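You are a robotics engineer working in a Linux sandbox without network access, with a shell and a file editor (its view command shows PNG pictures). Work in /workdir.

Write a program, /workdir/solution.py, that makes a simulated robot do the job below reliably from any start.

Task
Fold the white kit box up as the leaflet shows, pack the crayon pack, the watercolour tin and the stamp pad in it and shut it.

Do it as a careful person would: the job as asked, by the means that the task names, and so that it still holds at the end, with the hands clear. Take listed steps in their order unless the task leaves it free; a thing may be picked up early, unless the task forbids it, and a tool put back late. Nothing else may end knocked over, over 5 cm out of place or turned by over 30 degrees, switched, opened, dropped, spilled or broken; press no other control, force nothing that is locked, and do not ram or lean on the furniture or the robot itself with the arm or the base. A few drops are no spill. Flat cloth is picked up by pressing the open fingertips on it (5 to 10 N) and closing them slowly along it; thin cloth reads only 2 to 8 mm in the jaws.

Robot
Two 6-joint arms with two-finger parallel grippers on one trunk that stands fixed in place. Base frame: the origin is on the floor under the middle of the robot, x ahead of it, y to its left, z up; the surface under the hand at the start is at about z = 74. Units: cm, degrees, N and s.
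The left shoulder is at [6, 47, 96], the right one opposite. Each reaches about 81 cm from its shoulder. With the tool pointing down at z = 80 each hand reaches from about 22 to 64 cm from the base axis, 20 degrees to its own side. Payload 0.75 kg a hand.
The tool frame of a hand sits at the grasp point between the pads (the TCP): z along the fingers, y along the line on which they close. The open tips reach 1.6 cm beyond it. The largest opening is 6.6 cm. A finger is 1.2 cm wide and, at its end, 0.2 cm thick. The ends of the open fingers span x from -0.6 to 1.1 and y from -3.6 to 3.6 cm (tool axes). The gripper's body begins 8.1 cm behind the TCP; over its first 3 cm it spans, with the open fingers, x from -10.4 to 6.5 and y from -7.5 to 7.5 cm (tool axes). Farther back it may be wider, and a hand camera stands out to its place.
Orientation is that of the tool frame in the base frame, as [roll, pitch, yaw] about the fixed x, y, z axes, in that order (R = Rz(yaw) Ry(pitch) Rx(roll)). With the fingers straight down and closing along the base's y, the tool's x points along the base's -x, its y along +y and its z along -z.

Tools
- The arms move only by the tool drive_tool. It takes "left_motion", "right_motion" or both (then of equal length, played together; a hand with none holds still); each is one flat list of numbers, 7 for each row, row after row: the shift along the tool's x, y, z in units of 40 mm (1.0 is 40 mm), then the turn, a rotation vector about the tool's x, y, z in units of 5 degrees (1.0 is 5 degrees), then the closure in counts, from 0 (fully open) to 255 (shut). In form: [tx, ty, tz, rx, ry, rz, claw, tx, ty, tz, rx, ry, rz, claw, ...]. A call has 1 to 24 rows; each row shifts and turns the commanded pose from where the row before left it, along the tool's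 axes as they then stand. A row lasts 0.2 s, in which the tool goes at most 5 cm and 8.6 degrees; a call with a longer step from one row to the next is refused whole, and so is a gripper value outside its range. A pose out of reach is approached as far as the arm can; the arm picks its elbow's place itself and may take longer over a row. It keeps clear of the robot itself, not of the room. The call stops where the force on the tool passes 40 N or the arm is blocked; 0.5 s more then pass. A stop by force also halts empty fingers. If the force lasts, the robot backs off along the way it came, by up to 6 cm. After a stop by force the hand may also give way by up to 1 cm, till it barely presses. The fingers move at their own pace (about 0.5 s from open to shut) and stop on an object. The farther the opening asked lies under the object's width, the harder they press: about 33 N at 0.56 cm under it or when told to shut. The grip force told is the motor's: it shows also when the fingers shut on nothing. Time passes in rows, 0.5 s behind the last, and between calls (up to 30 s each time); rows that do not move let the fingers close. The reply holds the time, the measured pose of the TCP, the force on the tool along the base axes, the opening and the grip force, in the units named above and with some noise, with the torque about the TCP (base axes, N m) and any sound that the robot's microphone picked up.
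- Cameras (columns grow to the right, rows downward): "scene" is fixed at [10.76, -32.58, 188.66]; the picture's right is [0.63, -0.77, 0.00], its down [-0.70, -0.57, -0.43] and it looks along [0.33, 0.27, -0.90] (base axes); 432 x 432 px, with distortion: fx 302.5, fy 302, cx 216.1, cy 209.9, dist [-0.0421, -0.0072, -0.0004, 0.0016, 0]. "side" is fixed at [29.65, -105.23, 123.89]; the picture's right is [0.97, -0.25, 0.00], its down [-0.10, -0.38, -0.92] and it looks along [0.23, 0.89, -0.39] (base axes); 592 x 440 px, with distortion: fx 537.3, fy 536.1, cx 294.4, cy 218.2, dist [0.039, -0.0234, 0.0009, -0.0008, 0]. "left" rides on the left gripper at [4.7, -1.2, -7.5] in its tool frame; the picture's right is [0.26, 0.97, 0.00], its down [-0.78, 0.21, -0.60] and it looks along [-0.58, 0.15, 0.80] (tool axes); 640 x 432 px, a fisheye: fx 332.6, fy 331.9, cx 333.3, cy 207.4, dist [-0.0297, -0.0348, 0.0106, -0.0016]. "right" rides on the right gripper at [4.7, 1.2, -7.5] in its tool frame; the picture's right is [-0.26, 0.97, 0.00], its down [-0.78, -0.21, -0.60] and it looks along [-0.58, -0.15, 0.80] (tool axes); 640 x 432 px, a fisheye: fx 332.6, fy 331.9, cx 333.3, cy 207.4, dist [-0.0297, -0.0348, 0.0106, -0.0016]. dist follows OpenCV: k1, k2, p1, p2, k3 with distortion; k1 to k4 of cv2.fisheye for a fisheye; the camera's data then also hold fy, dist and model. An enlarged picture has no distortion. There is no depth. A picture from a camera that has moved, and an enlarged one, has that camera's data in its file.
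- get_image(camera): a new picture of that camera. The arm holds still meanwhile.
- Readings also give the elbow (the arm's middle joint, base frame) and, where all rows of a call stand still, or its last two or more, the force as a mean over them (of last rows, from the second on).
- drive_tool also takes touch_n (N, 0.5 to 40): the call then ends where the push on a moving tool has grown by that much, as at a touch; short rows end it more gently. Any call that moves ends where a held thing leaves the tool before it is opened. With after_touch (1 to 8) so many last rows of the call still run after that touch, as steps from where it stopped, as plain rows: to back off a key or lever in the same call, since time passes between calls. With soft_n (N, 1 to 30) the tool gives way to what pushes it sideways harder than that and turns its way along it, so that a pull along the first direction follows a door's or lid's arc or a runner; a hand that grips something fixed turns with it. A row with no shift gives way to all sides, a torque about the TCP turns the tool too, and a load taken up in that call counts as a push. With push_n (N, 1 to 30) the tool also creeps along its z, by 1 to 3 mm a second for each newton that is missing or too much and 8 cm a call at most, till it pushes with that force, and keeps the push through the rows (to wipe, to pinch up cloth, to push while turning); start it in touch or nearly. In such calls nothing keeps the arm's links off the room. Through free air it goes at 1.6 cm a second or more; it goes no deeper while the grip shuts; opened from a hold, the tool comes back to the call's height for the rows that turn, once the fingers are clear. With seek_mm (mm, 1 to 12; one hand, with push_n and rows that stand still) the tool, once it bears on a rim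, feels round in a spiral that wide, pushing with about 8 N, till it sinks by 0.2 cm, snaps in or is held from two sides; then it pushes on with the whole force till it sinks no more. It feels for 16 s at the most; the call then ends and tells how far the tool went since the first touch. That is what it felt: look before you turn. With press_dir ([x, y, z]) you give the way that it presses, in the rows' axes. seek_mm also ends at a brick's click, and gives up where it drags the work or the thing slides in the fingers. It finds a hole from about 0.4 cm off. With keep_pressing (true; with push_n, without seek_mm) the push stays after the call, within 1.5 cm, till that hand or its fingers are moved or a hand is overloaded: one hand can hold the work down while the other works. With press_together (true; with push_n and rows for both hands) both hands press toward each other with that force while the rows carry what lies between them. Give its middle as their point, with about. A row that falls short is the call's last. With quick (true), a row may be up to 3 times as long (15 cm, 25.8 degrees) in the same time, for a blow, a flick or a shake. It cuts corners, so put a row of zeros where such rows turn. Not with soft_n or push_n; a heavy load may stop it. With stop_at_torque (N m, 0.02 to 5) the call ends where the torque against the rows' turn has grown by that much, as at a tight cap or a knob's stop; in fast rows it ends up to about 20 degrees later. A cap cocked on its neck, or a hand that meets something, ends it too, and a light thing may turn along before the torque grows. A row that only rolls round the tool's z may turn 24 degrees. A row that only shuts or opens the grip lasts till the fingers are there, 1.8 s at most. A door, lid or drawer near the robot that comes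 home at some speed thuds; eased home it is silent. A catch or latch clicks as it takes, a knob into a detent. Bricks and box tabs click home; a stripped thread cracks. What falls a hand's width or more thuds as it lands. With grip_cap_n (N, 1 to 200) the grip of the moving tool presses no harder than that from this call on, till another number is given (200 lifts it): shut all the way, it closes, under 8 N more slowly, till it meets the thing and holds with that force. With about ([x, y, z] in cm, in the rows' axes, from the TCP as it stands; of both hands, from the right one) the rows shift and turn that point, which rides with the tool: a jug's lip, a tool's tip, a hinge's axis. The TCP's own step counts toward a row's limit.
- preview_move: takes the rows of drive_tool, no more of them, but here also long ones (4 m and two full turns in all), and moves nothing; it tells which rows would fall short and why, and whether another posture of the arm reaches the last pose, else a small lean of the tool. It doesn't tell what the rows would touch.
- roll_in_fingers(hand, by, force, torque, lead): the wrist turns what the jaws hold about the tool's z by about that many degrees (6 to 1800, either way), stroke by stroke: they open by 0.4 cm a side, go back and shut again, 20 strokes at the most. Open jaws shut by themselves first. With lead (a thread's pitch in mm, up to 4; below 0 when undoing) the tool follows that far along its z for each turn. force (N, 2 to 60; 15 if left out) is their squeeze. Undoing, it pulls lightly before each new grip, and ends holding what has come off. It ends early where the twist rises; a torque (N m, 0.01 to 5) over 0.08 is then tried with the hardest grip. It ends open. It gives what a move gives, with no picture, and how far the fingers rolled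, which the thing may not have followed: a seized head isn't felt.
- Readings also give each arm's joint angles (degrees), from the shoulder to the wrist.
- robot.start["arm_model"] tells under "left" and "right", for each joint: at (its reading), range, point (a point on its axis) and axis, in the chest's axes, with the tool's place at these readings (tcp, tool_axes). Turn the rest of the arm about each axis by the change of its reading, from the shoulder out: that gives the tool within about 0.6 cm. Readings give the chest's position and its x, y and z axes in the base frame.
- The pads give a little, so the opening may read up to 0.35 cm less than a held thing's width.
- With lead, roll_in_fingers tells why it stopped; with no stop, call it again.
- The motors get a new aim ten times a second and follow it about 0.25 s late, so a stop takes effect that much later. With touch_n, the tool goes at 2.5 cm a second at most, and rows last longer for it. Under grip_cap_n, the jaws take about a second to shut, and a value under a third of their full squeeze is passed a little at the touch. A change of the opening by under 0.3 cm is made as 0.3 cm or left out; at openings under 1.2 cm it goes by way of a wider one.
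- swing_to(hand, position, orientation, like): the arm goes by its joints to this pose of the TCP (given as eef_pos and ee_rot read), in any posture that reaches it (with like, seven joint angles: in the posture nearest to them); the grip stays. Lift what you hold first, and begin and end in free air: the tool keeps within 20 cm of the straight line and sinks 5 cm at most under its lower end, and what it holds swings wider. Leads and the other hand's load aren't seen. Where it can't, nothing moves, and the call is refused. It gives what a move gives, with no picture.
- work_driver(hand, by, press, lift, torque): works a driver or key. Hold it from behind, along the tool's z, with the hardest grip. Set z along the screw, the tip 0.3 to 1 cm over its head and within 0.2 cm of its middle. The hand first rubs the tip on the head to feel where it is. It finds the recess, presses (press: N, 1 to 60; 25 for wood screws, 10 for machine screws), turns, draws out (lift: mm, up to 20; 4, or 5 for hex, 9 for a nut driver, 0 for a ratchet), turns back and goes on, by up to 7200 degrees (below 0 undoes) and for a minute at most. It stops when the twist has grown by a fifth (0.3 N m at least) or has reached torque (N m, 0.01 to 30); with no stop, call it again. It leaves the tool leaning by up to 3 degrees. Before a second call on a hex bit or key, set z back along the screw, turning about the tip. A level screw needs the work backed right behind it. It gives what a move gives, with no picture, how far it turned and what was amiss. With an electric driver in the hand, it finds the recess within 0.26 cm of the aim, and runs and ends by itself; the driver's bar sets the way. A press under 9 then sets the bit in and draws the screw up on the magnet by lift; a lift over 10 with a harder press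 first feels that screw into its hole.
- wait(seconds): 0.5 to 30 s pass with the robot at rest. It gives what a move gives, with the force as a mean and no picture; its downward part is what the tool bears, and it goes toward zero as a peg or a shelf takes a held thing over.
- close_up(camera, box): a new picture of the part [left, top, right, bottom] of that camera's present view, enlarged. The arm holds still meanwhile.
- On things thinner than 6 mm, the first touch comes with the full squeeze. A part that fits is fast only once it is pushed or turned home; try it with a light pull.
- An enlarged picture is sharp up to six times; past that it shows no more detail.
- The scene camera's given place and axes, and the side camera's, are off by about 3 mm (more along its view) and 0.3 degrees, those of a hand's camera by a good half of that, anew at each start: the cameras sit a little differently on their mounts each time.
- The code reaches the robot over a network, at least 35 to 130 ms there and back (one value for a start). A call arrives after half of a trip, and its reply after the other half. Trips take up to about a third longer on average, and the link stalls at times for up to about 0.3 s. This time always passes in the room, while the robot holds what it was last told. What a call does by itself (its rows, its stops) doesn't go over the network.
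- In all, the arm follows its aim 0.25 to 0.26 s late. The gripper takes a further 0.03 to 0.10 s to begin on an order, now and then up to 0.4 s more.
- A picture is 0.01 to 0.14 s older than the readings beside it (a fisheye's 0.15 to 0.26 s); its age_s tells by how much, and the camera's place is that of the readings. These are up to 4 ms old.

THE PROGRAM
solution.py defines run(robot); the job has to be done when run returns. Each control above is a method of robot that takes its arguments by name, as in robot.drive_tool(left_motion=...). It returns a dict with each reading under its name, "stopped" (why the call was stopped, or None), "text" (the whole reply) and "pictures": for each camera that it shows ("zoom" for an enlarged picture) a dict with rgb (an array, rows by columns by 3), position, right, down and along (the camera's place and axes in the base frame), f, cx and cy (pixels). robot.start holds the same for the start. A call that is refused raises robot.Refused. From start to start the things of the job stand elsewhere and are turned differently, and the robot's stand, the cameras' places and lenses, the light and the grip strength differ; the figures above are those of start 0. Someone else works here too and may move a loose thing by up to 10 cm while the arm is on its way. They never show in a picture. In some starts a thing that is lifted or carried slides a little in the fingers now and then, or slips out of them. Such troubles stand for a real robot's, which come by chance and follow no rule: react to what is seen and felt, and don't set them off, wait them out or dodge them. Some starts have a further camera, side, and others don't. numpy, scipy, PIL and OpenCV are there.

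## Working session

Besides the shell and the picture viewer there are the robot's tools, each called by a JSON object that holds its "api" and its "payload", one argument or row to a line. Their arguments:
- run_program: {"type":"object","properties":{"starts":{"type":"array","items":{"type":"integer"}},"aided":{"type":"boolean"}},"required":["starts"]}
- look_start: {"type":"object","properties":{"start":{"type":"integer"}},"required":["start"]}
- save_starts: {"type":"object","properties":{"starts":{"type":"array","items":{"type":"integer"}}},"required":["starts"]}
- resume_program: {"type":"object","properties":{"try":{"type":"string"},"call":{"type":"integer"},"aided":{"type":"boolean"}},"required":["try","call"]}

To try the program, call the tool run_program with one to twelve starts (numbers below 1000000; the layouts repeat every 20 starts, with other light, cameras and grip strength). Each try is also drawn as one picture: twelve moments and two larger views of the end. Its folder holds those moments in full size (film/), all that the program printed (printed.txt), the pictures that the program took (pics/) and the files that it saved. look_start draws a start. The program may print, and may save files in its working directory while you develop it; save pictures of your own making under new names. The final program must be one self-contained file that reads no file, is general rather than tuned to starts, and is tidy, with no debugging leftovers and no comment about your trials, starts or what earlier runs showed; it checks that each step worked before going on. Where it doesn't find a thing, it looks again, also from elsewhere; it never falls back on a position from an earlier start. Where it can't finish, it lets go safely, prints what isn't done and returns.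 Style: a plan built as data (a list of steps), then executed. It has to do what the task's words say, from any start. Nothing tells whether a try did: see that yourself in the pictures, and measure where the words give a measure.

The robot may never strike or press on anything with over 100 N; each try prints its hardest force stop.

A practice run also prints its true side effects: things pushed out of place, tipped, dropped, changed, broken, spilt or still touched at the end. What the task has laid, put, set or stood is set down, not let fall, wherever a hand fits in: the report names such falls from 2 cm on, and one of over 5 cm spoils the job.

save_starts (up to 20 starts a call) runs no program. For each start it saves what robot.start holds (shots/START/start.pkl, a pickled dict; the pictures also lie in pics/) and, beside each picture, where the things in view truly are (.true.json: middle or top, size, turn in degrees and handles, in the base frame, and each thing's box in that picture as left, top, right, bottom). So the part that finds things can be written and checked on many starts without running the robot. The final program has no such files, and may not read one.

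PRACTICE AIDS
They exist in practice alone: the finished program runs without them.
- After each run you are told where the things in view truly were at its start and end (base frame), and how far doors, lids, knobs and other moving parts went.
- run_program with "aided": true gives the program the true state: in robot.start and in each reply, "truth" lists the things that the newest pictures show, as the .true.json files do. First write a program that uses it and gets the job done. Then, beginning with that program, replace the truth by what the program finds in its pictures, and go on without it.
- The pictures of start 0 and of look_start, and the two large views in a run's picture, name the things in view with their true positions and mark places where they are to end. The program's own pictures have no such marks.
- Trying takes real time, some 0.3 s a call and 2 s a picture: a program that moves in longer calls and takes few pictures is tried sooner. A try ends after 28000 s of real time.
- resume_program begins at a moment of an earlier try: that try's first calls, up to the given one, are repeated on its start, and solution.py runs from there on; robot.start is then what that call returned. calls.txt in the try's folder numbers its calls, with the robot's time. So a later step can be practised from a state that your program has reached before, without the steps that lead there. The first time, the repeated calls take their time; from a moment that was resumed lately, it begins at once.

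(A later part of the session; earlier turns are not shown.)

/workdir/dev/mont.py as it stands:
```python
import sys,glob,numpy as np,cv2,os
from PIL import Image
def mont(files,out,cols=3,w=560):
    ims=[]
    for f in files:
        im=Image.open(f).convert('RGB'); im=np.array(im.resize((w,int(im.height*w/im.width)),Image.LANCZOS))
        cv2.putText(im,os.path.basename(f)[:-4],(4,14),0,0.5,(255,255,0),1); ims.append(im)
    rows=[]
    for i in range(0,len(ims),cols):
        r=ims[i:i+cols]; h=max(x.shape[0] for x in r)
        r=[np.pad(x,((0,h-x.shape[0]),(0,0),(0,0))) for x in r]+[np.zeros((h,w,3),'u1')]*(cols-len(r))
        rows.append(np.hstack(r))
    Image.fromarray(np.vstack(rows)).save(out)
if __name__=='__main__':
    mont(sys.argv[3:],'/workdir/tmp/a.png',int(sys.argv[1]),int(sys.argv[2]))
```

{"api": "run_program", "payload": {
  "starts": [60,64,70,71,72,73,74,75]
}}

```text
start 60: the program ran to its end; ended at 972 s after 752 calls; force stops 0; side effects: none; picture: runs/112_start60/film.png
truly, at the start (base frame, cm): white kit box middle [45.8, -2.5, 74.1], turned -174.0 degrees; crayon pack middle [33.3, 37.1, 75.4], turned -103.0 degrees; white kit box inside top [45.8, -2.6, 74.3], turned -174.0 degrees; watercolour tin middle [42.1, 34.5, 75.4], turned -108.0 degrees; stamp pad middle [50.9, 32.0, 75.5], turned -102.0 degrees; goods board middle [42.1, 34.5, 74.3], turned -106.0 degrees; white kit box right side middle [33.8, -3.7, 74.1], turned to 0.0 degrees (shut 90.0, open 0.0); white kit box right back ear middle [34.8, -14.4, 74.1], turned to 0.0 degrees (shut 90.0, open 0.0); white kit box right front ear middle [32.7, 7.1, 74.1], turned to -0.0 degrees (shut 90.0, open 0.0); white kit box back wall middle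 [46.8, -13.2, 74.1], turned to -0.0 degrees (shut 90.0, open 0.0); white kit box front wall middle [44.7, 8.3, 74.1], turned to -0.0 degrees (shut 90.0, open 0.0); white kit box wall top middle [44.4, 11.3, 74.1], turned to -0.0 degrees (shut 90.0, open 0.0); white kit box inner wall middle [44.1, 14.2, 74.1], turned to -0.0 degrees (shut 90.0, open 0.0); white kit box right lid wing middle [36.9, -24.9, 74.1], turned to 0.0 degrees (shut 90.0, open 0.0); white kit box left side middle [57.8, -1.3, 74.1], turned to 0.0 degrees (shut 90.0, open 0.0); white kit box lid middle [47.9, -23.5, 74.1], turned to -0.0 degrees (shut 90.0, open 0.0)
truly, at the end (base frame, cm): white kit box middle [38.7, 2.6, 74.1], turned -178.0 degrees; crayon pack middle [34.8, 2.8, 75.1], turned -88.0 degrees; white kit box inside top [38.7, 2.4, 74.3], turned -178.0 degrees; watercolour tin middle [42.3, 2.8, 75.1], turned -88.0 degrees; stamp pad middle [38.8, 2.8, 76.9], turned -86.0 degrees; goods board middle [42.1, 34.5, 74.3], turned -106.0 degrees; white kit box wall top middle [38.4, 10.4, 79.5], turned to 79.7 degrees (shut 90.0, open 0.0); white kit box right front ear middle [31.9, 10.2, 76.8], turned to 89.6 degrees (shut 90.0, open 0.0); white kit box front wall middle [38.4, 10.8, 76.8], turned to 89.6 degrees (shut 90.0, open 0.0); white kit box inner wall middle [38.4, 10.1, 77.0], turned to 99.4 degrees (shut 90.0, open 0.0); white kit box lid flap middle [38.4, 9.6, 76.7], turned to 85.6 degrees (shut 90.0, open 0.0); white kit box left front ear middle [44.9, 10.7, 76.8], turned to 89.6 degrees (shut 90.0, open 0.0); white kit box lid middle [38.7, 1.9, 79.2], turned to 94.2 degrees (shut 90.0, open 0.0); white kit box right side middle [29.3, 2.3, 76.8], turned to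 89.6 degrees (shut 90.0, open 0.0); white kit box right lid wing middle [30.2, 1.8, 77.2], turned to 101.5 degrees (shut 90.0, open 0.0); white kit box left lid wing middle [47.3, 2.5, 77.1], turned to 100.7 degrees (shut 90.0, open 0.0)
truly, parts that move: white kit box right side turns from 90 (shut) to 0 (open) degrees: 0 at the start, 0 to 136.3 on the way, 89.6 at the end; white kit box right back ear turns from 90 (shut) to 0 (open) degrees: 0 at the start, -2.6 to 157.9 on the way, 90.2 at the end; white kit box right front ear turns from 90 (shut) to 0 (open) degrees: -0 at the start, -2.5 to 146.4 on the way, 89.6 at the end; white kit box back wall turns from 90 (shut) to 0 (open) degrees: -0 at the start, -1.3 to 90.5 on the way, 87.8 at the end; white kit box front wall turns from 90 (shut) to 0 (open) degrees: -0 at the start, -1 to 90.6 on the way, 89.6 at the end; white kit box wall top turns from 90 (shut) to 0 (open) degrees: -0 at the start, -2.3 to 81 on the way, 79.7 at the end; white kit box inner wall turns from 90 (shut) to 0 (open) degrees: -0 at the start, -0 to 132.6 on the way, 99.4 at the end; white kit box right lid wing turns from 90 (shut) to 0 (open) degrees: 0 at the start, 0 to 172 on the way, 101.5 at the end
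The box is folded, packed and shut.

start 64: the program ran to its end; ended at 1013 s after 758 calls; force stops 0; side effects: none; picture: runs/112_start64/film.png
truly, at the start (base frame, cm): white kit box middle [39.1, -1.5, 74.1], turned -159.0 degrees; crayon pack middle [36.7, 34.2, 75.4], turned -100.0 degrees; white kit box inside top [39.1, -1.6, 74.3], turned -159.0 degrees; watercolour tin middle [45.7, 32.1, 75.4], turned -105.0 degrees; stamp pad middle [54.6, 29.9, 75.5], turned -99.0 degrees; white kit box right side middle [27.8, -5.8, 74.1], turned to 0.0 degrees (shut 90.0, open 0.0); white kit box right front ear middle [24.0, 4.3, 74.1], turned to -0.0 degrees (shut 90.0, open 0.0); white kit box front wall middle [35.2, 8.6, 74.1], turned to -0.0 degrees (shut 90.0, open 0.0); goods board middle [45.7, 32.1, 74.3], turned -103.0 degrees; white kit box wall top middle [34.2, 11.4, 74.1], turned to -0.0 degrees (shut 90.0, open 0.0); white kit box inner wall middle [33.1, 14.2, 74.1], turned to -0.0 degrees (shut 90.0, open 0.0); white kit box right back ear middle [31.6, -15.8, 74.1], turned to 0.0 degrees (shut 90.0, open 0.0); white kit box back wall middle [42.9, -11.6, 74.1], turned to -0.0 degrees (shut 90.0, open 0.0); white kit box left side middle [50.3, 2.8, 74.1], turned to 0.0 degrees (shut 90.0, open 0.0); white kit box left front ear middle [46.5, 12.9, 74.1], turned to -0.0 degrees (shut 90.0, open 0.0); white kit box left back ear middle [54.2, -7.2, 74.1], turned to 0.0 degrees (shut 90.0, open 0.0)
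truly, at the end (base frame, cm): white kit box middle [39.2, 2.8, 74.1], turned -179.0 degrees; crayon pack middle [35.6, 3.2, 75.1], turned -89.0 degrees; white kit box inside top [39.2, 2.6, 74.3], turned -179.0 degrees; watercolour tin middle [42.7, 2.9, 75.1], turned -89.0 degrees; stamp pad middle [39.4, 3.2, 76.9], turned -89.0 degrees; white kit box wall top middle [39.0, 10.6, 79.5], turned to 79.6 degrees (shut 90.0, open 0.0); white kit box right front ear middle [32.6, 10.5, 76.8], turned to 89.6 degrees (shut 90.0, open 0.0); goods board middle [45.7, 32.1, 74.3], turned -103.0 degrees; white kit box front wall middle [39.0, 11.0, 76.8], turned to 89.6 degrees (shut 90.0, open 0.0); white kit box inner wall middle [39.0, 10.3, 77.0], turned to 99.5 degrees (shut 90.0, open 0.0); white kit box lid flap middle [39.0, 9.8, 76.6], turned to 85.3 degrees (shut 90.0, open 0.0); white kit box left front ear middle [45.5, 10.7, 76.8], turned to 89.6 degrees (shut 90.0, open 0.0); white kit box right side middle [29.7, 2.6, 76.8], turned to 89.9 degrees (shut 90.0, open 0.0); white kit box right lid wing middle [30.6, 2.2, 77.1], turned to 100.8 degrees (shut 90.0, open 0.0); white kit box lid middle [39.2, 2.1, 79.1], turned to 94.6 degrees (shut 90.0, open 0.0); white kit box left lid wing middle [47.7, 2.5, 77.1], turned to 100.5 degrees (shut 90.0, open 0.0)
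truly, parts that move: white kit box right side turns from 90 (shut) to 0 (open) degrees: 0 at the start, 0 to 136.9 on the way, 89.9 at the end; white kit box right front ear turns from 90 (shut) to 0 (open) degrees: -0 at the start, -3.3 to 146.3 on the way, 89.6 at the end; white kit box front wall turns from 90 (shut) to 0 (open) degrees: -0 at the start, -0.6 to 90.6 on the way, 89.6 at the end; white kit box wall top turns from 90 (shut) to 0 (open) degrees: -0 at the start, -2.5 to 81.9 on the way, 79.6 at the end; white kit box inner wall turns from 90 (shut) to 0 (open) degrees: -0 at the start, -0 to 126.6 on the way, 99.5 at the end; white kit box right back ear turns from 90 (shut) to 0 (open) degrees: 0 at the start, -3.4 to 158 on the way, 90.2 at the end; white kit box back wall turns from 90 (shut) to 0 (open) degrees: -0 at the start, -1.5 to 90.2 on the way, 87.9 at the end; white kit box left side turns from 90 (shut) to 0 (open) degrees: 0 at the start, -0.7 to 135.5 on the way, 90 at the end
The box is folded, packed and shut.

start 70: the program ran to its end; ended at 1032 s after 802 calls; force stops 0; side effects: none; picture: runs/112_start70/film.png
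truly, at the start (base frame, cm): white kit box middle [44.8, -3.3, 74.1], turned 151.0 degrees; crayon pack middle [32.3, 32.9, 75.4], turned -85.0 degrees; white kit box inside top [44.8, -3.4, 74.3], turned 151.0 degrees; watercolour tin middle [41.5, 33.2, 75.4], turned -90.0 degrees; stamp pad middle [50.7, 33.6, 75.5], turned -84.0 degrees; white kit box right back ear middle [29.1, -6.8, 74.1], turned to 0.0 degrees (shut 90.0, open 0.0); white kit box right side middle [34.3, 2.6, 74.1], turned to 0.0 degrees (shut 90.0, open 0.0); goods board middle [41.5, 33.2, 74.3], turned -88.0 degrees; white kit box back wall middle [39.6, -12.8, 74.1], turned to -0.0 degrees (shut 90.0, open 0.0); white kit box right lid wing middle [24.8, -16.7, 74.1], turned to 0.0 degrees (shut 90.0, open 0.0); white kit box right front ear middle [39.6, 12.0, 74.1], turned to -0.0 degrees (shut 90.0, open 0.0); white kit box lid middle [34.5, -21.7, 74.1], turned to 0.0 degrees (shut 90.0, open 0.0); white kit box front wall middle [50.1, 6.2, 74.1], turned to -0.0 degrees (shut 90.0, open 0.0); white kit box wall top middle [51.6, 8.8, 74.1], turned to -0.0 degrees (shut 90.0, open 0.0); white kit box left back ear middle [50.1, -18.6, 74.1], turned to 0.0 degrees (shut 90.0, open 0.0); white kit box inner wall middle [53.0, 11.3, 74.1], turned to -0.0 degrees (shut 90.0, open 0.0)
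truly, at the end (base frame, cm): white kit box middle [38.5, 2.2, 74.1], turned -178.0 degrees; crayon pack middle [34.8, 2.4, 75.1], turned -88.0 degrees; white kit box inside top [38.5, 2.0, 74.3], turned -178.0 degrees; watercolour tin middle [42.0, 2.5, 75.1], turned -88.0 degrees; stamp pad middle [38.1, 2.5, 76.9], turned -88.0 degrees; goods board middle [41.5, 33.2, 74.3], turned -88.0 degrees; white kit box wall top middle [38.3, 10.0, 79.5], turned to 79.0 degrees (shut 90.0, open 0.0); white kit box right front ear middle [31.9, 9.8, 76.8], turned to 89.6 degrees (shut 90.0, open 0.0); white kit box front wall middle [38.3, 10.4, 76.8], turned to 89.6 degrees (shut 90.0, open 0.0); white kit box inner wall middle [38.3, 9.6, 77.0], turned to 100.1 degrees (shut 90.0, open 0.0); white kit box lid flap middle [38.4, 9.2, 76.7], turned to 85.5 degrees (shut 90.0, open 0.0); white kit box left front ear middle [44.8, 10.2, 76.8], turned to 89.6 degrees (shut 90.0, open 0.0); white kit box lid middle [38.6, 1.5, 79.2], turned to 94.3 degrees (shut 90.0, open 0.0); white kit box right side middle [29.1, 1.9, 76.8], turned to 89.7 degrees (shut 90.0, open 0.0); white kit box right lid wing middle [30.0, 1.5, 77.1], turned to 100.8 degrees (shut 90.0, open 0.0); white kit box left lid wing middle [47.1, 2.0, 77.1], turned to 100.8 degrees (shut 90.0, open 0.0)
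truly, parts that move: white kit box right back ear turns from 90 (shut) to 0 (open) degrees: 0 at the start, -1.6 to 157.4 on the way, 89.5 at the end; white kit box right side turns from 90 (shut) to 0 (open) degrees: 0 at the start, 0 to 135.6 on the way, 89.7 at the end; white kit box back wall turns from 90 (shut) to 0 (open) degrees: -0 at the start, -1.2 to 90.3 on the way, 87.8 at the end; white kit box right lid wing turns from 90 (shut) to 0 (open) degrees: 0 at the start, 0 to 172 on the way, 100.8 at the end; white kit box right front ear turns from 90 (shut) to 0 (open) degrees: -0 at the start, -1.5 to 146.1 on the way, 89.6 at the end; white kit box lid turns from 90 (shut) to 0 (open) degrees: 0 at the start, -3 to 94.3 on the way, 94.3 at the end; white kit box front wall turns from 90 (shut) to 0 (open) degrees: -0 at the start, -2.2 to 90.7 on the way, 89.6 at the end; white kit box wall top turns from 90 (shut) to 0 (open) degrees: -0 at the start, -2.3 to 80.7 on the way, 79 at the end
pack the watercolour tin: the watercolour tin has moved
The box is folded, packed and shut.

start 71: the program ran to its end; ended at 1047 s after 766 calls; force stops 0; side effects: none; picture: runs/112_start71/film.png
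truly, at the start (base frame, cm): white kit box middle [38.8, -0.7, 74.1], turned -179.0 degrees; crayon pack middle [33.9, 36.8, 75.4], turned -106.0 degrees; white kit box inside top [38.8, -0.9, 74.3], turned -179.0 degrees; watercolour tin middle [42.6, 33.8, 75.4], turned -111.0 degrees; stamp pad middle [51.3, 30.9, 75.5], turned -105.0 degrees; white kit box right side middle [26.8, -0.9, 74.1], turned to -0.0 degrees (shut 90.0, open 0.0); white kit box right back ear middle [27.0, -11.7, 74.1], turned to 0.0 degrees (shut 90.0, open 0.0); white kit box right front ear middle [26.6, 9.8, 74.1], turned to -0.0 degrees (shut 90.0, open 0.0); white kit box back wall middle [39.0, -11.5, 74.1], turned to -0.0 degrees (shut 90.0, open 0.0); white kit box front wall middle [38.6, 10.1, 74.1], turned to -0.0 degrees (shut 90.0, open 0.0); white kit box wall top middle [38.6, 13.1, 74.1], turned to -0.0 degrees (shut 90.0, open 0.0); white kit box inner wall middle [38.5, 16.0, 74.1], turned to -0.0 degrees (shut 90.0, open 0.0); white kit box right lid wing middle [28.2, -22.4, 74.1], turned to 0.0 degrees (shut 90.0, open 0.0); white kit box left side middle [50.9, -0.5, 74.1], turned to 0.0 degrees (shut 90.0, open 0.0); white kit box lid middle [39.2, -21.8, 74.1], turned to -0.0 degrees (shut 90.0, open 0.0); white kit box left back ear middle [51.1, -11.2, 74.1], turned to 0.0 degrees (shut 90.0, open 0.0)
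truly, at the end (base frame, cm): white kit box middle [38.9, 2.1, 74.1], turned -178.0 degrees; crayon pack middle [35.5, 2.6, 75.1], turned -89.0 degrees; white kit box inside top [38.9, 1.9, 74.3], turned -178.0 degrees; watercolour tin middle [42.4, 2.6, 75.1], turned -89.0 degrees; stamp pad middle [39.3, 2.3, 76.9], turned -87.0 degrees; goods board middle [42.6, 33.8, 74.3], turned -109.0 degrees; white kit box wall top middle [38.7, 9.9, 79.5], turned to 80.3 degrees (shut 90.0, open 0.0); white kit box right front ear middle [32.2, 9.7, 76.8], turned to 89.6 degrees (shut 90.0, open 0.0); white kit box front wall middle [38.7, 10.2, 76.8], turned to 89.6 degrees (shut 90.0, open 0.0); white kit box inner wall middle [38.7, 9.5, 77.0], turned to 98.8 degrees (shut 90.0, open 0.0); white kit box lid flap middle [38.7, 9.1, 76.6], turned to 85.1 degrees (shut 90.0, open 0.0); white kit box left front ear middle [45.2, 10.1, 76.8], turned to 89.6 degrees (shut 90.0, open 0.0); white kit box right side middle [29.5, 1.8, 76.8], turned to 89.7 degrees (shut 90.0, open 0.0); white kit box lid middle [39.0, 1.4, 79.1], turned to 94.7 degrees (shut 90.0, open 0.0); white kit box right lid wing middle [30.3, 1.4, 77.1], turned to 99.2 degrees (shut 90.0, open 0.0); white kit box left lid wing middle [47.6, 1.9, 77.1], turned to 99.1 degrees (shut 90.0, open 0.0)
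truly, parts that move: white kit box right side turns from 90 (shut) to 0 (open) degrees: -0 at the start, -0 to 136.5 on the way, 89.7 at the end; white kit box right back ear turns from 90 (shut) to 0 (open) degrees: 0 at the start, -2.8 to 158.4 on the way, 89.7 at the end; white kit box right front ear turns from 90 (shut) to 0 (open) degrees: -0 at the start, -2.7 to 148.6 on the way, 89.6 at the end; white kit box back wall turns from 90 (shut) to 0 (open) degrees: -0 at the start, -1.2 to 88.3 on the way, 87.8 at the end; white kit box front wall turns from 90 (shut) to 0 (open) degrees: -0 at the start, -1.1 to 90.6 on the way, 89.6 at the end; white kit box wall top turns from 90 (shut) to 0 (open) degrees: -0 at the start, -2.6 to 81.4 on the way, 80.3 at the end; white kit box inner wall turns from 90 (shut) to 0 (open) degrees: -0 at the start, -0 to 129.9 on the way, 98.8 at the end; white kit box right lid wing turns from 90 (shut) to 0 (open) degrees: 0 at the start, 0 to 172 on the way, 99.2 at the end
The box is folded, packed and shut.

start 72: the program ran to its end; ended at 997 s after 745 calls; force stops 0; side effects: none; picture: runs/112_start72/film.png
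truly, at the start (base frame, cm): white kit box middle [37.9, -1.3, 74.1], turned 174.0 degrees; crayon pack middle [34.8, 30.7, 75.4], turned -74.0 degrees; white kit box inside top [37.9, -1.5, 74.3], turned 174.0 degrees; watercolour tin middle [43.7, 32.9, 75.4], turned -79.0 degrees; stamp pad middle [52.7, 35.0, 75.5], turned -73.0 degrees; goods board middle [43.7, 32.9, 74.3], turned -77.0 degrees; white kit box right side middle [25.9, 0.0, 74.1], turned to -0.0 degrees (shut 90.0, open 0.0); white kit box right front ear middle [27.1, 10.6, 74.1], turned to -0.0 degrees (shut 90.0, open 0.0); white kit box right back ear middle [24.8, -10.7, 74.1], turned to 0.0 degrees (shut 90.0, open 0.0); white kit box front wall middle [39.0, 9.4, 74.1], turned to -0.0 degrees (shut 90.0, open 0.0); white kit box inner wall middle [39.7, 15.3, 74.1], turned to -0.0 degrees (shut 90.0, open 0.0); white kit box back wall middle [36.8, -12.1, 74.1], turned to -0.0 degrees (shut 90.0, open 0.0); white kit box wall top middle [39.4, 12.4, 74.1], turned to -0.0 degrees (shut 90.0, open 0.0); white kit box left side middle [49.9, -2.6, 74.1], turned to 0.0 degrees (shut 90.0, open 0.0); white kit box right lid wing middle [24.7, -21.5, 74.1], turned to 0.0 degrees (shut 90.0, open 0.0); white kit box left front ear middle [51.0, 8.1, 74.1], turned to -0.0 degrees (shut 90.0, open 0.0)
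truly, at the end (base frame, cm): white kit box middle [39.2, 2.3, 74.1], turned -179.0 degrees; crayon pack middle [35.7, 2.4, 75.1], turned -90.0 degrees; white kit box inside top [39.2, 2.1, 74.3], turned -179.0 degrees; watercolour tin middle [42.8, 2.6, 75.1], turned -89.0 degrees; stamp pad middle [39.3, 2.4, 76.9], turned -89.0 degrees; goods board middle [43.7, 32.9, 74.3], turned -77.0 degrees; white kit box wall top middle [39.0, 10.2, 79.5], turned to 80.6 degrees (shut 90.0, open 0.0); white kit box right front ear middle [32.6, 10.0, 76.8], turned to 89.6 degrees (shut 90.0, open 0.0); white kit box front wall middle [39.0, 10.5, 76.8], turned to 89.5 degrees (shut 90.0, open 0.0); white kit box inner wall middle [39.0, 9.8, 77.0], turned to 98.5 degrees (shut 90.0, open 0.0); white kit box lid flap middle [39.1, 9.3, 76.6], turned to 85.3 degrees (shut 90.0, open 0.0); white kit box left front ear middle [45.5, 10.3, 76.8], turned to 89.6 degrees (shut 90.0, open 0.0); white kit box right side middle [29.8, 2.1, 76.8], turned to 90.4 degrees (shut 90.0, open 0.0); white kit box lid middle [39.2, 1.6, 79.1], turned to 94.5 degrees (shut 90.0, open 0.0); white kit box right lid wing middle [30.7, 1.7, 77.1], turned to 101.4 degrees (shut 90.0, open 0.0); white kit box left lid wing middle [47.8, 2.0, 77.1], turned to 101.3 degrees (shut 90.0, open 0.0)
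truly, parts that move: white kit box right side turns from 90 (shut) to 0 (open) degrees: -0 at the start, -0 to 136.6 on the way, 90.4 at the end; white kit box right front ear turns from 90 (shut) to 0 (open) degrees: -0 at the start, -2.9 to 147.9 on the way, 89.6 at the end; white kit box right back ear turns from 90 (shut) to 0 (open) degrees: 0 at the start, -3 to 157 on the way, 89.8 at the end; white kit box front wall turns from 90 (shut) to 0 (open) degrees: -0 at the start, -0.2 to 90.6 on the way, 89.5 at the end; white kit box inner wall turns from 90 (shut) to 0 (open) degrees: -0 at the start, -0 to 126 on the way, 98.5 at the end; white kit box back wall turns from 90 (shut) to 0 (open) degrees: -0 at the start, -1.3 to 90.4 on the way, 87.8 at the end; white kit box wall top turns from 90 (shut) to 0 (open) degrees: -0 at the start, -2.2 to 81.4 on the way, 80.6 at the end; white kit box left side turns from 90 (shut) to 0 (open) degrees: 0 at the start, 0 to 135.1 on the way, 90.2 at the end
The box is folded, packed and shut.

start 73: the program ran to its end; ended at 1059 s after 816 calls; force stops 0; side effects: none; picture: runs/112_start73/film.png
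truly, at the start (base frame, cm): white kit box middle [39.9, -0.3, 74.1], turned -152.0 degrees; crayon pack middle [37.3, 30.4, 75.4], turned -79.0 degrees; white kit box inside top [40.0, -0.5, 74.3], turned -152.0 degrees; watercolour tin middle [46.4, 31.6, 75.4], turned -84.0 degrees; stamp pad middle [55.5, 32.9, 75.5], turned -78.0 degrees; white kit box right side middle [29.2, -5.9, 74.1], turned to 0.0 degrees (shut 90.0, open 0.0); white kit box right front ear middle [24.2, 3.6, 74.1], turned to -0.0 degrees (shut 90.0, open 0.0); goods board middle [46.4, 31.6, 74.3], turned -82.0 degrees; white kit box front wall middle [34.8, 9.3, 74.1], turned to -0.0 degrees (shut 90.0, open 0.0); white kit box right back ear middle [34.3, -15.4, 74.1], turned to 0.0 degrees (shut 90.0, open 0.0); white kit box wall top middle [33.4, 11.9, 74.1], turned to -0.0 degrees (shut 90.0, open 0.0); white kit box inner wall middle [32.1, 14.5, 74.1], turned to -0.0 degrees (shut 90.0, open 0.0); white kit box back wall middle [45.0, -9.9, 74.1], turned to -0.0 degrees (shut 90.0, open 0.0); white kit box left side middle [50.6, 5.3, 74.1], turned to 0.0 degrees (shut 90.0, open 0.0); white kit box left front ear middle [45.5, 14.8, 74.1], turned to -0.0 degrees (shut 90.0, open 0.0); white kit box right lid wing middle [40.2, -24.4, 74.1], turned to 0.0 degrees (shut 90.0, open 0.0)
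truly, at the end (base frame, cm): white kit box middle [38.7, 2.4, 74.1], turned -177.0 degrees; crayon pack middle [35.1, 2.6, 75.1], turned -86.0 degrees; white kit box inside top [38.8, 2.3, 74.3], turned -177.0 degrees; watercolour tin middle [42.0, 2.8, 75.1], turned -87.0 degrees; stamp pad middle [38.6, 2.5, 76.9], turned -86.0 degrees; white kit box wall top middle [38.3, 10.3, 79.5], turned to 79.0 degrees (shut 90.0, open 0.0); white kit box right front ear middle [31.8, 9.9, 76.8], turned to 89.6 degrees (shut 90.0, open 0.0); goods board middle [46.4, 31.6, 74.3], turned -82.0 degrees; white kit box front wall middle [38.3, 10.6, 76.8], turned to 89.6 degrees (shut 90.0, open 0.0); white kit box inner wall middle [38.3, 9.9, 77.0], turned to 100.0 degrees (shut 90.0, open 0.0); white kit box lid flap middle [38.4, 9.5, 76.7], turned to 85.6 degrees (shut 90.0, open 0.0); white kit box left front ear middle [44.8, 10.6, 76.8], turned to 89.6 degrees (shut 90.0, open 0.0); white kit box lid middle [38.8, 1.8, 79.2], turned to 94.2 degrees (shut 90.0, open 0.0); white kit box right side middle [29.3, 1.9, 76.8], turned to 89.7 degrees (shut 90.0, open 0.0); white kit box right lid wing middle [30.2, 1.5, 77.1], turned to 100.6 degrees (shut 90.0, open 0.0); white kit box left lid wing middle [47.6, 2.5, 77.1], turned to 94.3 degrees (shut 90.0, open 0.0)
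truly, parts that move: white kit box right side turns from 90 (shut) to 0 (open) degrees: 0 at the start, 0 to 135.2 on the way, 89.7 at the end; white kit box right front ear turns from 90 (shut) to 0 (open) degrees: -0 at the start, -1.3 to 147.5 on the way, 89.6 at the end; white kit box front wall turns from 90 (shut) to 0 (open) degrees: -0 at the start, -2 to 91 on the way, 89.6 at the end; white kit box right back ear turns from 90 (shut) to 0 (open) degrees: 0 at the start, -1.7 to 157.7 on the way, 90.4 at the end; white kit box wall top turns from 90 (shut) to 0 (open) degrees: -0 at the start, -2.7 to 80.9 on the way, 79 at the end; white kit box inner wall turns from 90 (shut) to 0 (open) degrees: -0 at the start, -0 to 129.9 on the way, 100 at the end; white kit box back wall turns from 90 (shut) to 0 (open) degrees: -0 at the start, -1.6 to 90.6 on the way, 87.9 at the end; white kit box left side turns from 90 (shut) to 0 (open) degrees: 0 at the start, 0 to 137 on the way, 89.7 at the end
pack the stamp pad: the hand does not hold the stamp pad
pack the stamp pad: the stamp pad is not seen
The box is folded, packed and shut.

start 74: the program ran to its end; ended at 926 s after 753 calls; force stops 0; side effects: none; picture: runs/112_start74/film.png
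truly, at the start (base frame, cm): white kit box middle [44.5, 0.6, 74.1], turned 174.0 degrees; crayon pack middle [33.6, 31.3, 75.4], turned -85.0 degrees; white kit box inside top [44.5, 0.4, 74.3], turned 174.0 degrees; watercolour tin middle [42.8, 31.6, 75.4], turned -90.0 degrees; stamp pad middle [52.0, 32.0, 75.5], turned -84.0 degrees; white kit box right side middle [32.5, 1.9, 74.1], turned to 0.0 degrees (shut 90.0, open 0.0); white kit box right back ear middle [31.3, -8.8, 74.1], turned to 0.0 degrees (shut 90.0, open 0.0); goods board middle [42.8, 31.6, 74.3], turned -88.0 degrees; white kit box right front ear middle [33.7, 12.6, 74.1], turned to -0.0 degrees (shut 90.0, open 0.0); white kit box back wall middle [43.3, -10.2, 74.1], turned to -0.0 degrees (shut 90.0, open 0.0); white kit box inner wall middle [46.3, 17.2, 74.1], turned to -0.0 degrees (shut 90.0, open 0.0); white kit box front wall middle [45.7, 11.3, 74.1], turned to -0.0 degrees (shut 90.0, open 0.0); white kit box right lid wing middle [31.2, -19.6, 74.1], turned to 0.0 degrees (shut 90.0, open 0.0); white kit box wall top middle [46.0, 14.3, 74.1], turned to -0.0 degrees (shut 90.0, open 0.0); white kit box lid middle [42.2, -20.4, 74.1], turned to -0.0 degrees (shut 90.0, open 0.0); white kit box left side middle [56.5, -0.8, 74.1], turned to 0.0 degrees (shut 90.0, open 0.0)
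truly, at the end (base frame, cm): white kit box middle [38.4, 2.2, 74.1], turned -178.0 degrees; crayon pack middle [34.6, 2.4, 75.1], turned -87.0 degrees; white kit box inside top [38.4, 2.0, 74.3], turned -178.0 degrees; watercolour tin middle [41.6, 2.4, 75.1], turned -86.0 degrees; stamp pad middle [38.3, 2.1, 76.9], turned -88.0 degrees; goods board middle [42.8, 31.6, 74.3], turned -88.0 degrees; white kit box wall top middle [38.1, 10.0, 79.5], turned to 79.5 degrees (shut 90.0, open 0.0); white kit box right front ear middle [31.7, 9.8, 76.8], turned to 89.6 degrees (shut 90.0, open 0.0); white kit box front wall middle [38.1, 10.4, 76.8], turned to 89.6 degrees (shut 90.0, open 0.0); white kit box inner wall middle [38.1, 9.7, 77.0], turned to 99.6 degrees (shut 90.0, open 0.0); white kit box lid flap middle [38.1, 9.2, 76.6], turned to 85.2 degrees (shut 90.0, open 0.0); white kit box left front ear middle [44.6, 10.3, 76.8], turned to 89.6 degrees (shut 90.0, open 0.0); white kit box lid middle [38.4, 1.5, 79.1], turned to 94.6 degrees (shut 90.0, open 0.0); white kit box right side middle [29.0, 1.9, 76.8], turned to 90.5 degrees (shut 90.0, open 0.0); white kit box right lid wing middle [29.9, 1.4, 77.1], turned to 101.0 degrees (shut 90.0, open 0.0); white kit box left lid wing middle [47.2, 2.0, 77.1], turned to 93.8 degrees (shut 90.0, open 0.0)
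truly, parts that move: white kit box right side turns from 90 (shut) to 0 (open) degrees: 0 at the start, 0 to 136.2 on the way, 90.5 at the end; white kit box right back ear turns from 90 (shut) to 0 (open) degrees: 0 at the start, -2.4 to 157.6 on the way, 89.5 at the end; white kit box right front ear turns from 90 (shut) to 0 (open) degrees: -0 at the start, -2.4 to 146 on the way, 89.6 at the end; white kit box back wall turns from 90 (shut) to 0 (open) degrees: -0 at the start, -1.1 to 90.5 on the way, 87.8 at the end; white kit box inner wall turns from 90 (shut) to 0 (open) degrees: -0 at the start, -0 to 127.1 on the way, 99.6 at the end; white kit box front wall turns from 90 (shut) to 0 (open) degrees: -0 at the start, -1.2 to 90.6 on the way, 89.6 at the end; white kit box right lid wing turns from 90 (shut) to 0 (open) degrees: 0 at the start, 0 to 172 on the way, 101 at the end; white kit box wall top turns from 90 (shut) to 0 (open) degrees: -0 at the start, -2.2 to 80.9 on the way, 79.5 at the end
The box is folded, packed and shut.

start 75: the program ran to its end; ended at 990 s after 765 calls; force stops 0; side effects: none; picture: runs/112_start75/film.png
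truly, at the start (base frame, cm): white kit box middle [39.2, -3.2, 74.1], turned -154.0 degrees; crayon pack middle [36.4, 36.6, 75.4], turned -92.0 degrees; white kit box inside top [39.2, -3.3, 74.3], turned -154.0 degrees; watercolour tin middle [45.6, 35.8, 75.4], turned -97.0 degrees; stamp pad middle [54.8, 35.0, 75.5], turned -91.0 degrees; white kit box right front ear middle [23.6, 1.3, 74.1], turned to -0.0 degrees (shut 90.0, open 0.0); white kit box front wall middle [34.5, 6.6, 74.1], turned to -0.0 degrees (shut 90.0, open 0.0); white kit box wall top middle [33.2, 9.2, 74.1], turned to -0.0 degrees (shut 90.0, open 0.0); white kit box inner wall middle [31.9, 11.9, 74.1], turned to -0.0 degrees (shut 90.0, open 0.0); white kit box right side middle [28.3, -8.4, 74.1], turned to 0.0 degrees (shut 90.0, open 0.0); white kit box left front ear middle [45.3, 11.7, 74.1], turned to -0.0 degrees (shut 90.0, open 0.0); white kit box right back ear middle [33.0, -18.1, 74.1], turned to 0.0 degrees (shut 90.0, open 0.0); white kit box left side middle [50.0, 2.1, 74.1], turned to 0.0 degrees (shut 90.0, open 0.0); white kit box back wall middle [43.9, -12.9, 74.1], turned to -0.0 degrees (shut 90.0, open 0.0); goods board middle [45.6, 35.8, 74.3], turned -95.0 degrees; white kit box left back ear middle [54.7, -7.6, 74.1], turned to 0.0 degrees (shut 90.0, open 0.0)
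truly, at the end (base frame, cm): white kit box middle [38.5, 2.7, 74.1], turned -178.0 degrees; crayon pack middle [35.1, 3.0, 75.1], turned -86.0 degrees; white kit box inside top [38.5, 2.5, 74.3], turned -178.0 degrees; watercolour tin middle [42.0, 3.1, 75.1], turned -87.0 degrees; stamp pad middle [38.6, 2.6, 76.9], turned -87.0 degrees; white kit box wall top middle [38.2, 10.5, 79.5], turned to 80.8 degrees (shut 90.0, open 0.0); white kit box right front ear middle [31.7, 10.3, 76.8], turned to 89.6 degrees (shut 90.0, open 0.0); white kit box front wall middle [38.2, 10.9, 76.8], turned to 89.5 degrees (shut 90.0, open 0.0); goods board middle [45.6, 35.8, 74.3], turned -95.0 degrees; white kit box inner wall middle [38.2, 10.2, 76.9], turned to 98.3 degrees (shut 90.0, open 0.0); white kit box lid flap middle [38.3, 9.7, 76.6], turned to 85.3 degrees (shut 90.0, open 0.0); white kit box left front ear middle [44.7, 10.8, 76.8], turned to 89.6 degrees (shut 90.0, open 0.0); white kit box lid middle [38.6, 2.0, 79.1], turned to 94.5 degrees (shut 90.0, open 0.0); white kit box right side middle [29.1, 2.3, 76.8], turned to 89.7 degrees (shut 90.0, open 0.0); white kit box right lid wing middle [29.9, 1.9, 77.1], turned to 98.6 degrees (shut 90.0, open 0.0); white kit box left lid wing middle [47.4, 2.6, 77.1], turned to 92.7 degrees (shut 90.0, open 0.0)
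truly, parts that move: white kit box right front ear turns from 90 (shut) to 0 (open) degrees: -0 at the start, -2.3 to 146.9 on the way, 89.6 at the end; white kit box front wall turns from 90 (shut) to 0 (open) degrees: -0 at the start, -1.4 to 90.6 on the way, 89.5 at the end; white kit box wall top turns from 90 (shut) to 0 (open) degrees: -0 at the start, -2.3 to 82.6 on the way, 80.8 at the end; white kit box inner wall turns from 90 (shut) to 0 (open) degrees: -0 at the start, -0 to 126.5 on the way, 98.3 at the end; white kit box right side turns from 90 (shut) to 0 (open) degrees: 0 at the start, 0 to 135.7 on the way, 89.7 at the end; white kit box left front ear turns from 90 (shut) to 0 (open) degrees: -0 at the start, -2.8 to 147.7 on the way, 89.6 at the end; white kit box right back ear turns from 90 (shut) to 0 (open) degrees: 0 at the start, -1.7 to 158.6 on the way, 90.2 at the end; white kit box left side turns from 90 (shut) to 0 (open) degrees: 0 at the start, 0 to 136.5 on the way, 89.7 at the end
pack the crayon pack: the hand does not hold the crayon pack
The box is folded, packed and shut.
```

```bash
cd /workdir; sed -n '590,770p' runs/112_start73/calls.txt | awk '{t=substr($4,1,1); if (t=="s") t="S"; if (NR%10==1) printf " [%s]", $1; printf "%s", t}'; echo; ls runs/112_start73/pics | grep png | awk -F_ '$1>=690 && $1<=830' | grep -v zoom | paste -sd' '; sed -n '520,640p' runs/112_start75/calls.txt | awk '{t=substr($4,1,1); if (t=="s") t="S"; if (NR%10==1) printf " [%s]", $1; printf "%s", t}'; echo;  ls runs/112_start75/pics | grep png | awk -F_ '$1>=600 && $1<=700' | grep -v zoom | paste -sd' '; grep -n "def find_goods" -A32 src/c_vision.py
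```

```text
 [590]gSSccgdccg [600]dccgdddddc [610]cccgdddddd [620]dccgccggSS [630]ccgdccgdcc [640]gddddccccg [650]ddddddddcc [660]gccggSSccg [670]dccgddccgd [680]ddddddddSS [690]SccggSSccg [700]dccgdccgcc [710]gdddSSSccg [720]gSSccgdccg [730]dccgddddcc [740]ccgddddddd [750]dccgccggdc [760]cgdddddccg [770]d
691_left.png 700_left.png 712_left.png 715_left.png 716_right.png 721_left.png 725_left.png 730_left.png 745_left.png 746_right.png 751_left.png 755_left.png 759_left.png 762_left.png 772_left.png 773_right.png 778_left.png 782_left.png 786_left.png 795_left.png 806_left.png 809_left.png 810_right.png 814_left.png 822_right.png
 [520]dddccgddcc [530]gddddwdddc [540]cggddccgdd [550]dwdddccggd [560]dSddSccggS [570]Sccgdccgdc [580]cgdddddddd [590]SSSccggSSc [600]cgdccgdccg [610]ddddccccgd [620]dddddccgcc [630]ggSSccgdcc [640]g
605_left.png 606_right.png 615_left.png 616_right.png 621_left.png 625_left.png 629_left.png 644_left.png 645_right.png 650_left.png 654_left.png 658_left.png 667_left.png 676_left.png 679_left.png 680_right.png 685_left.png 689_left.png 693_left.png
414:    def find_goods(self, goods, expected=None, spread=GOODS_SPREAD):
415-        """The state of one of the goods, near the one expected or anywhere on the table; None if nothing fits."""
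416-        views = self.views(expected.points() if expected else corners(*zip(*WORK_AREA)), [LEFT], goods.hue)
417-        starts = [expected] if expected else likely_places(
418-            block(goods).placed(0, 0, 0, 0.3), views, grid(*WORK_AREA, 1.5), np.arange(-180, 0, 15))
419-        best = max((self.fit(start, spread, views) for start in starts), key=lambda result: result.score)
420-        if wanting(best, 0.6 if expected else 0.45) or best.found.sum() < 4:
421-            return None
422-        if expected:
423-            self.learn(best)
424-        return best.state
```

```bash
cd /workdir && p=runs/112_start73/pics; ls $p | grep png | awk -F_ '$1>=726 && $1<=775' | paste -sd' '; q=runs/112_start75/pics; python3 dev/mont.py 4 400 $p/730_left.png $p/745_left.png $p/751_left.png $p/755_left.png $p/759_left.png $p/762_left.png $p/743_zoom.png $p/770_zoom.png $q/629_left.png $q/644_left.png $q/642_zoom.png $q/658_left.png
```

```text
728_zoom.png 729_zoom.png 730_left.png 743_zoom.png 744_zoom.png 745_left.png 746_right.png 749_zoom.png 750_zoom.png 751_left.png 753_zoom.png 754_zoom.png 755_left.png 757_zoom.png 758_zoom.png 759_left.png 760_zoom.png 761_zoom.png 762_left.png 770_zoom.png 771_zoom.png 772_left.png 773_right.png
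```

View /workdir/tmp/a.png

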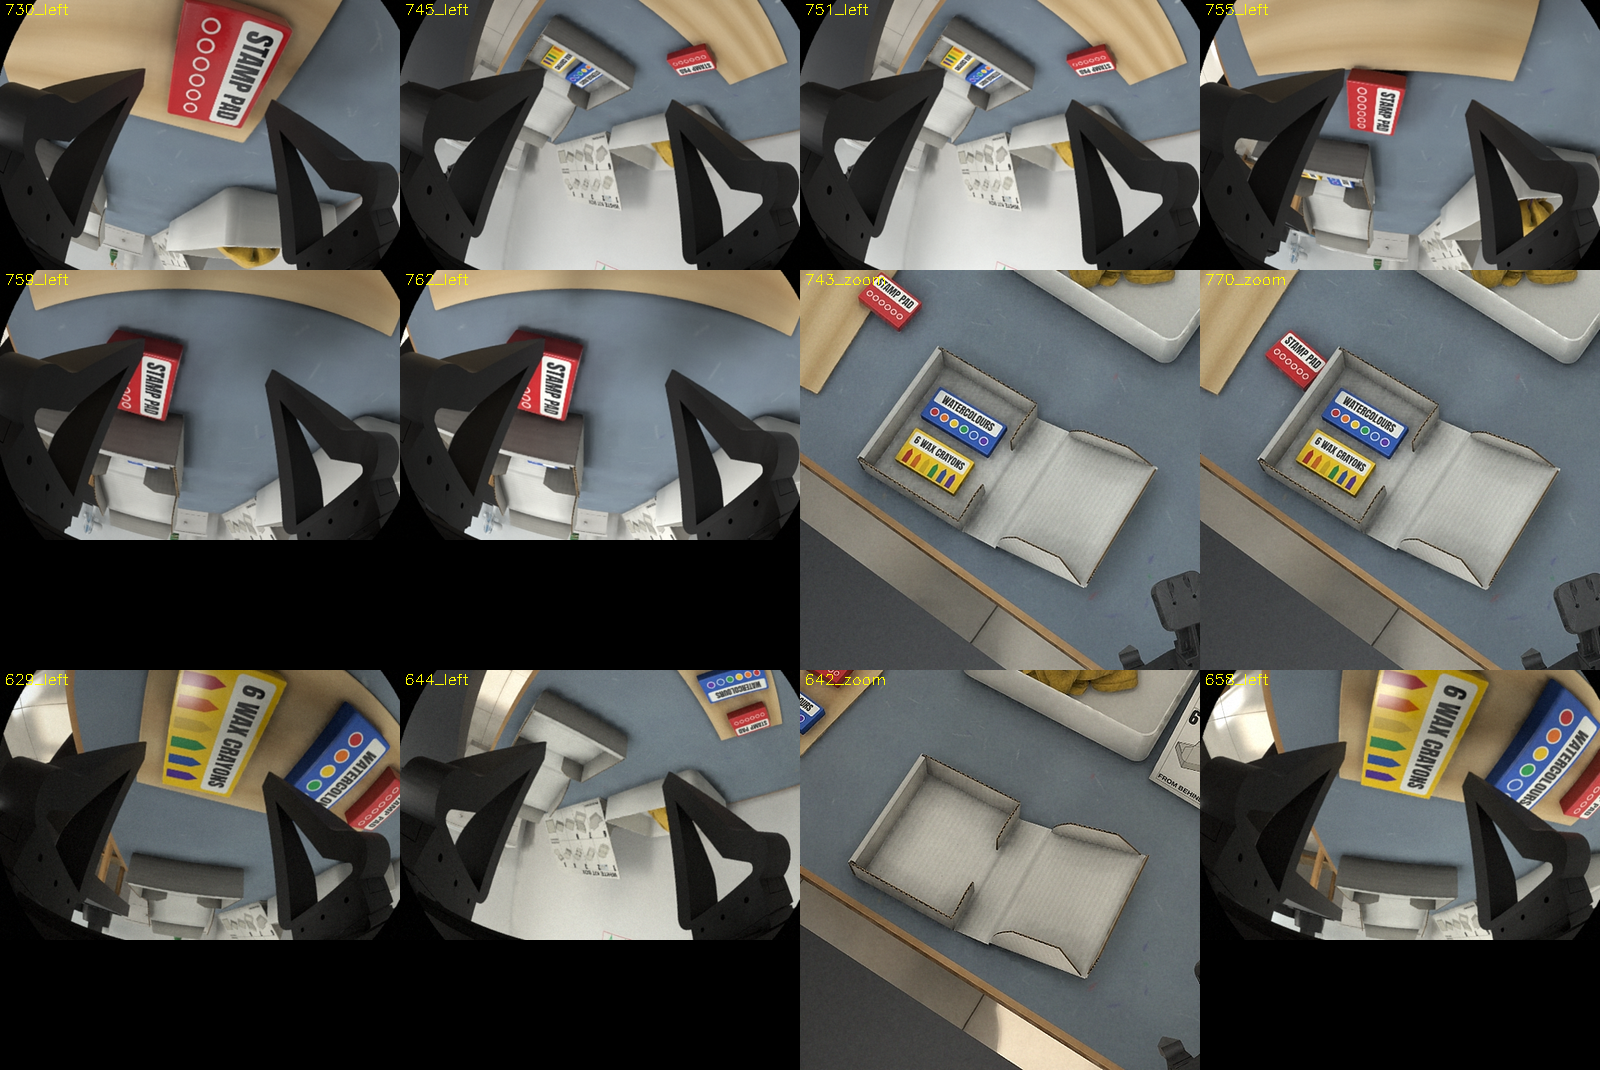

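```bash
cd /workdir; cmp solution.py tmp/solution_112.py
```

```text
(no output)
```

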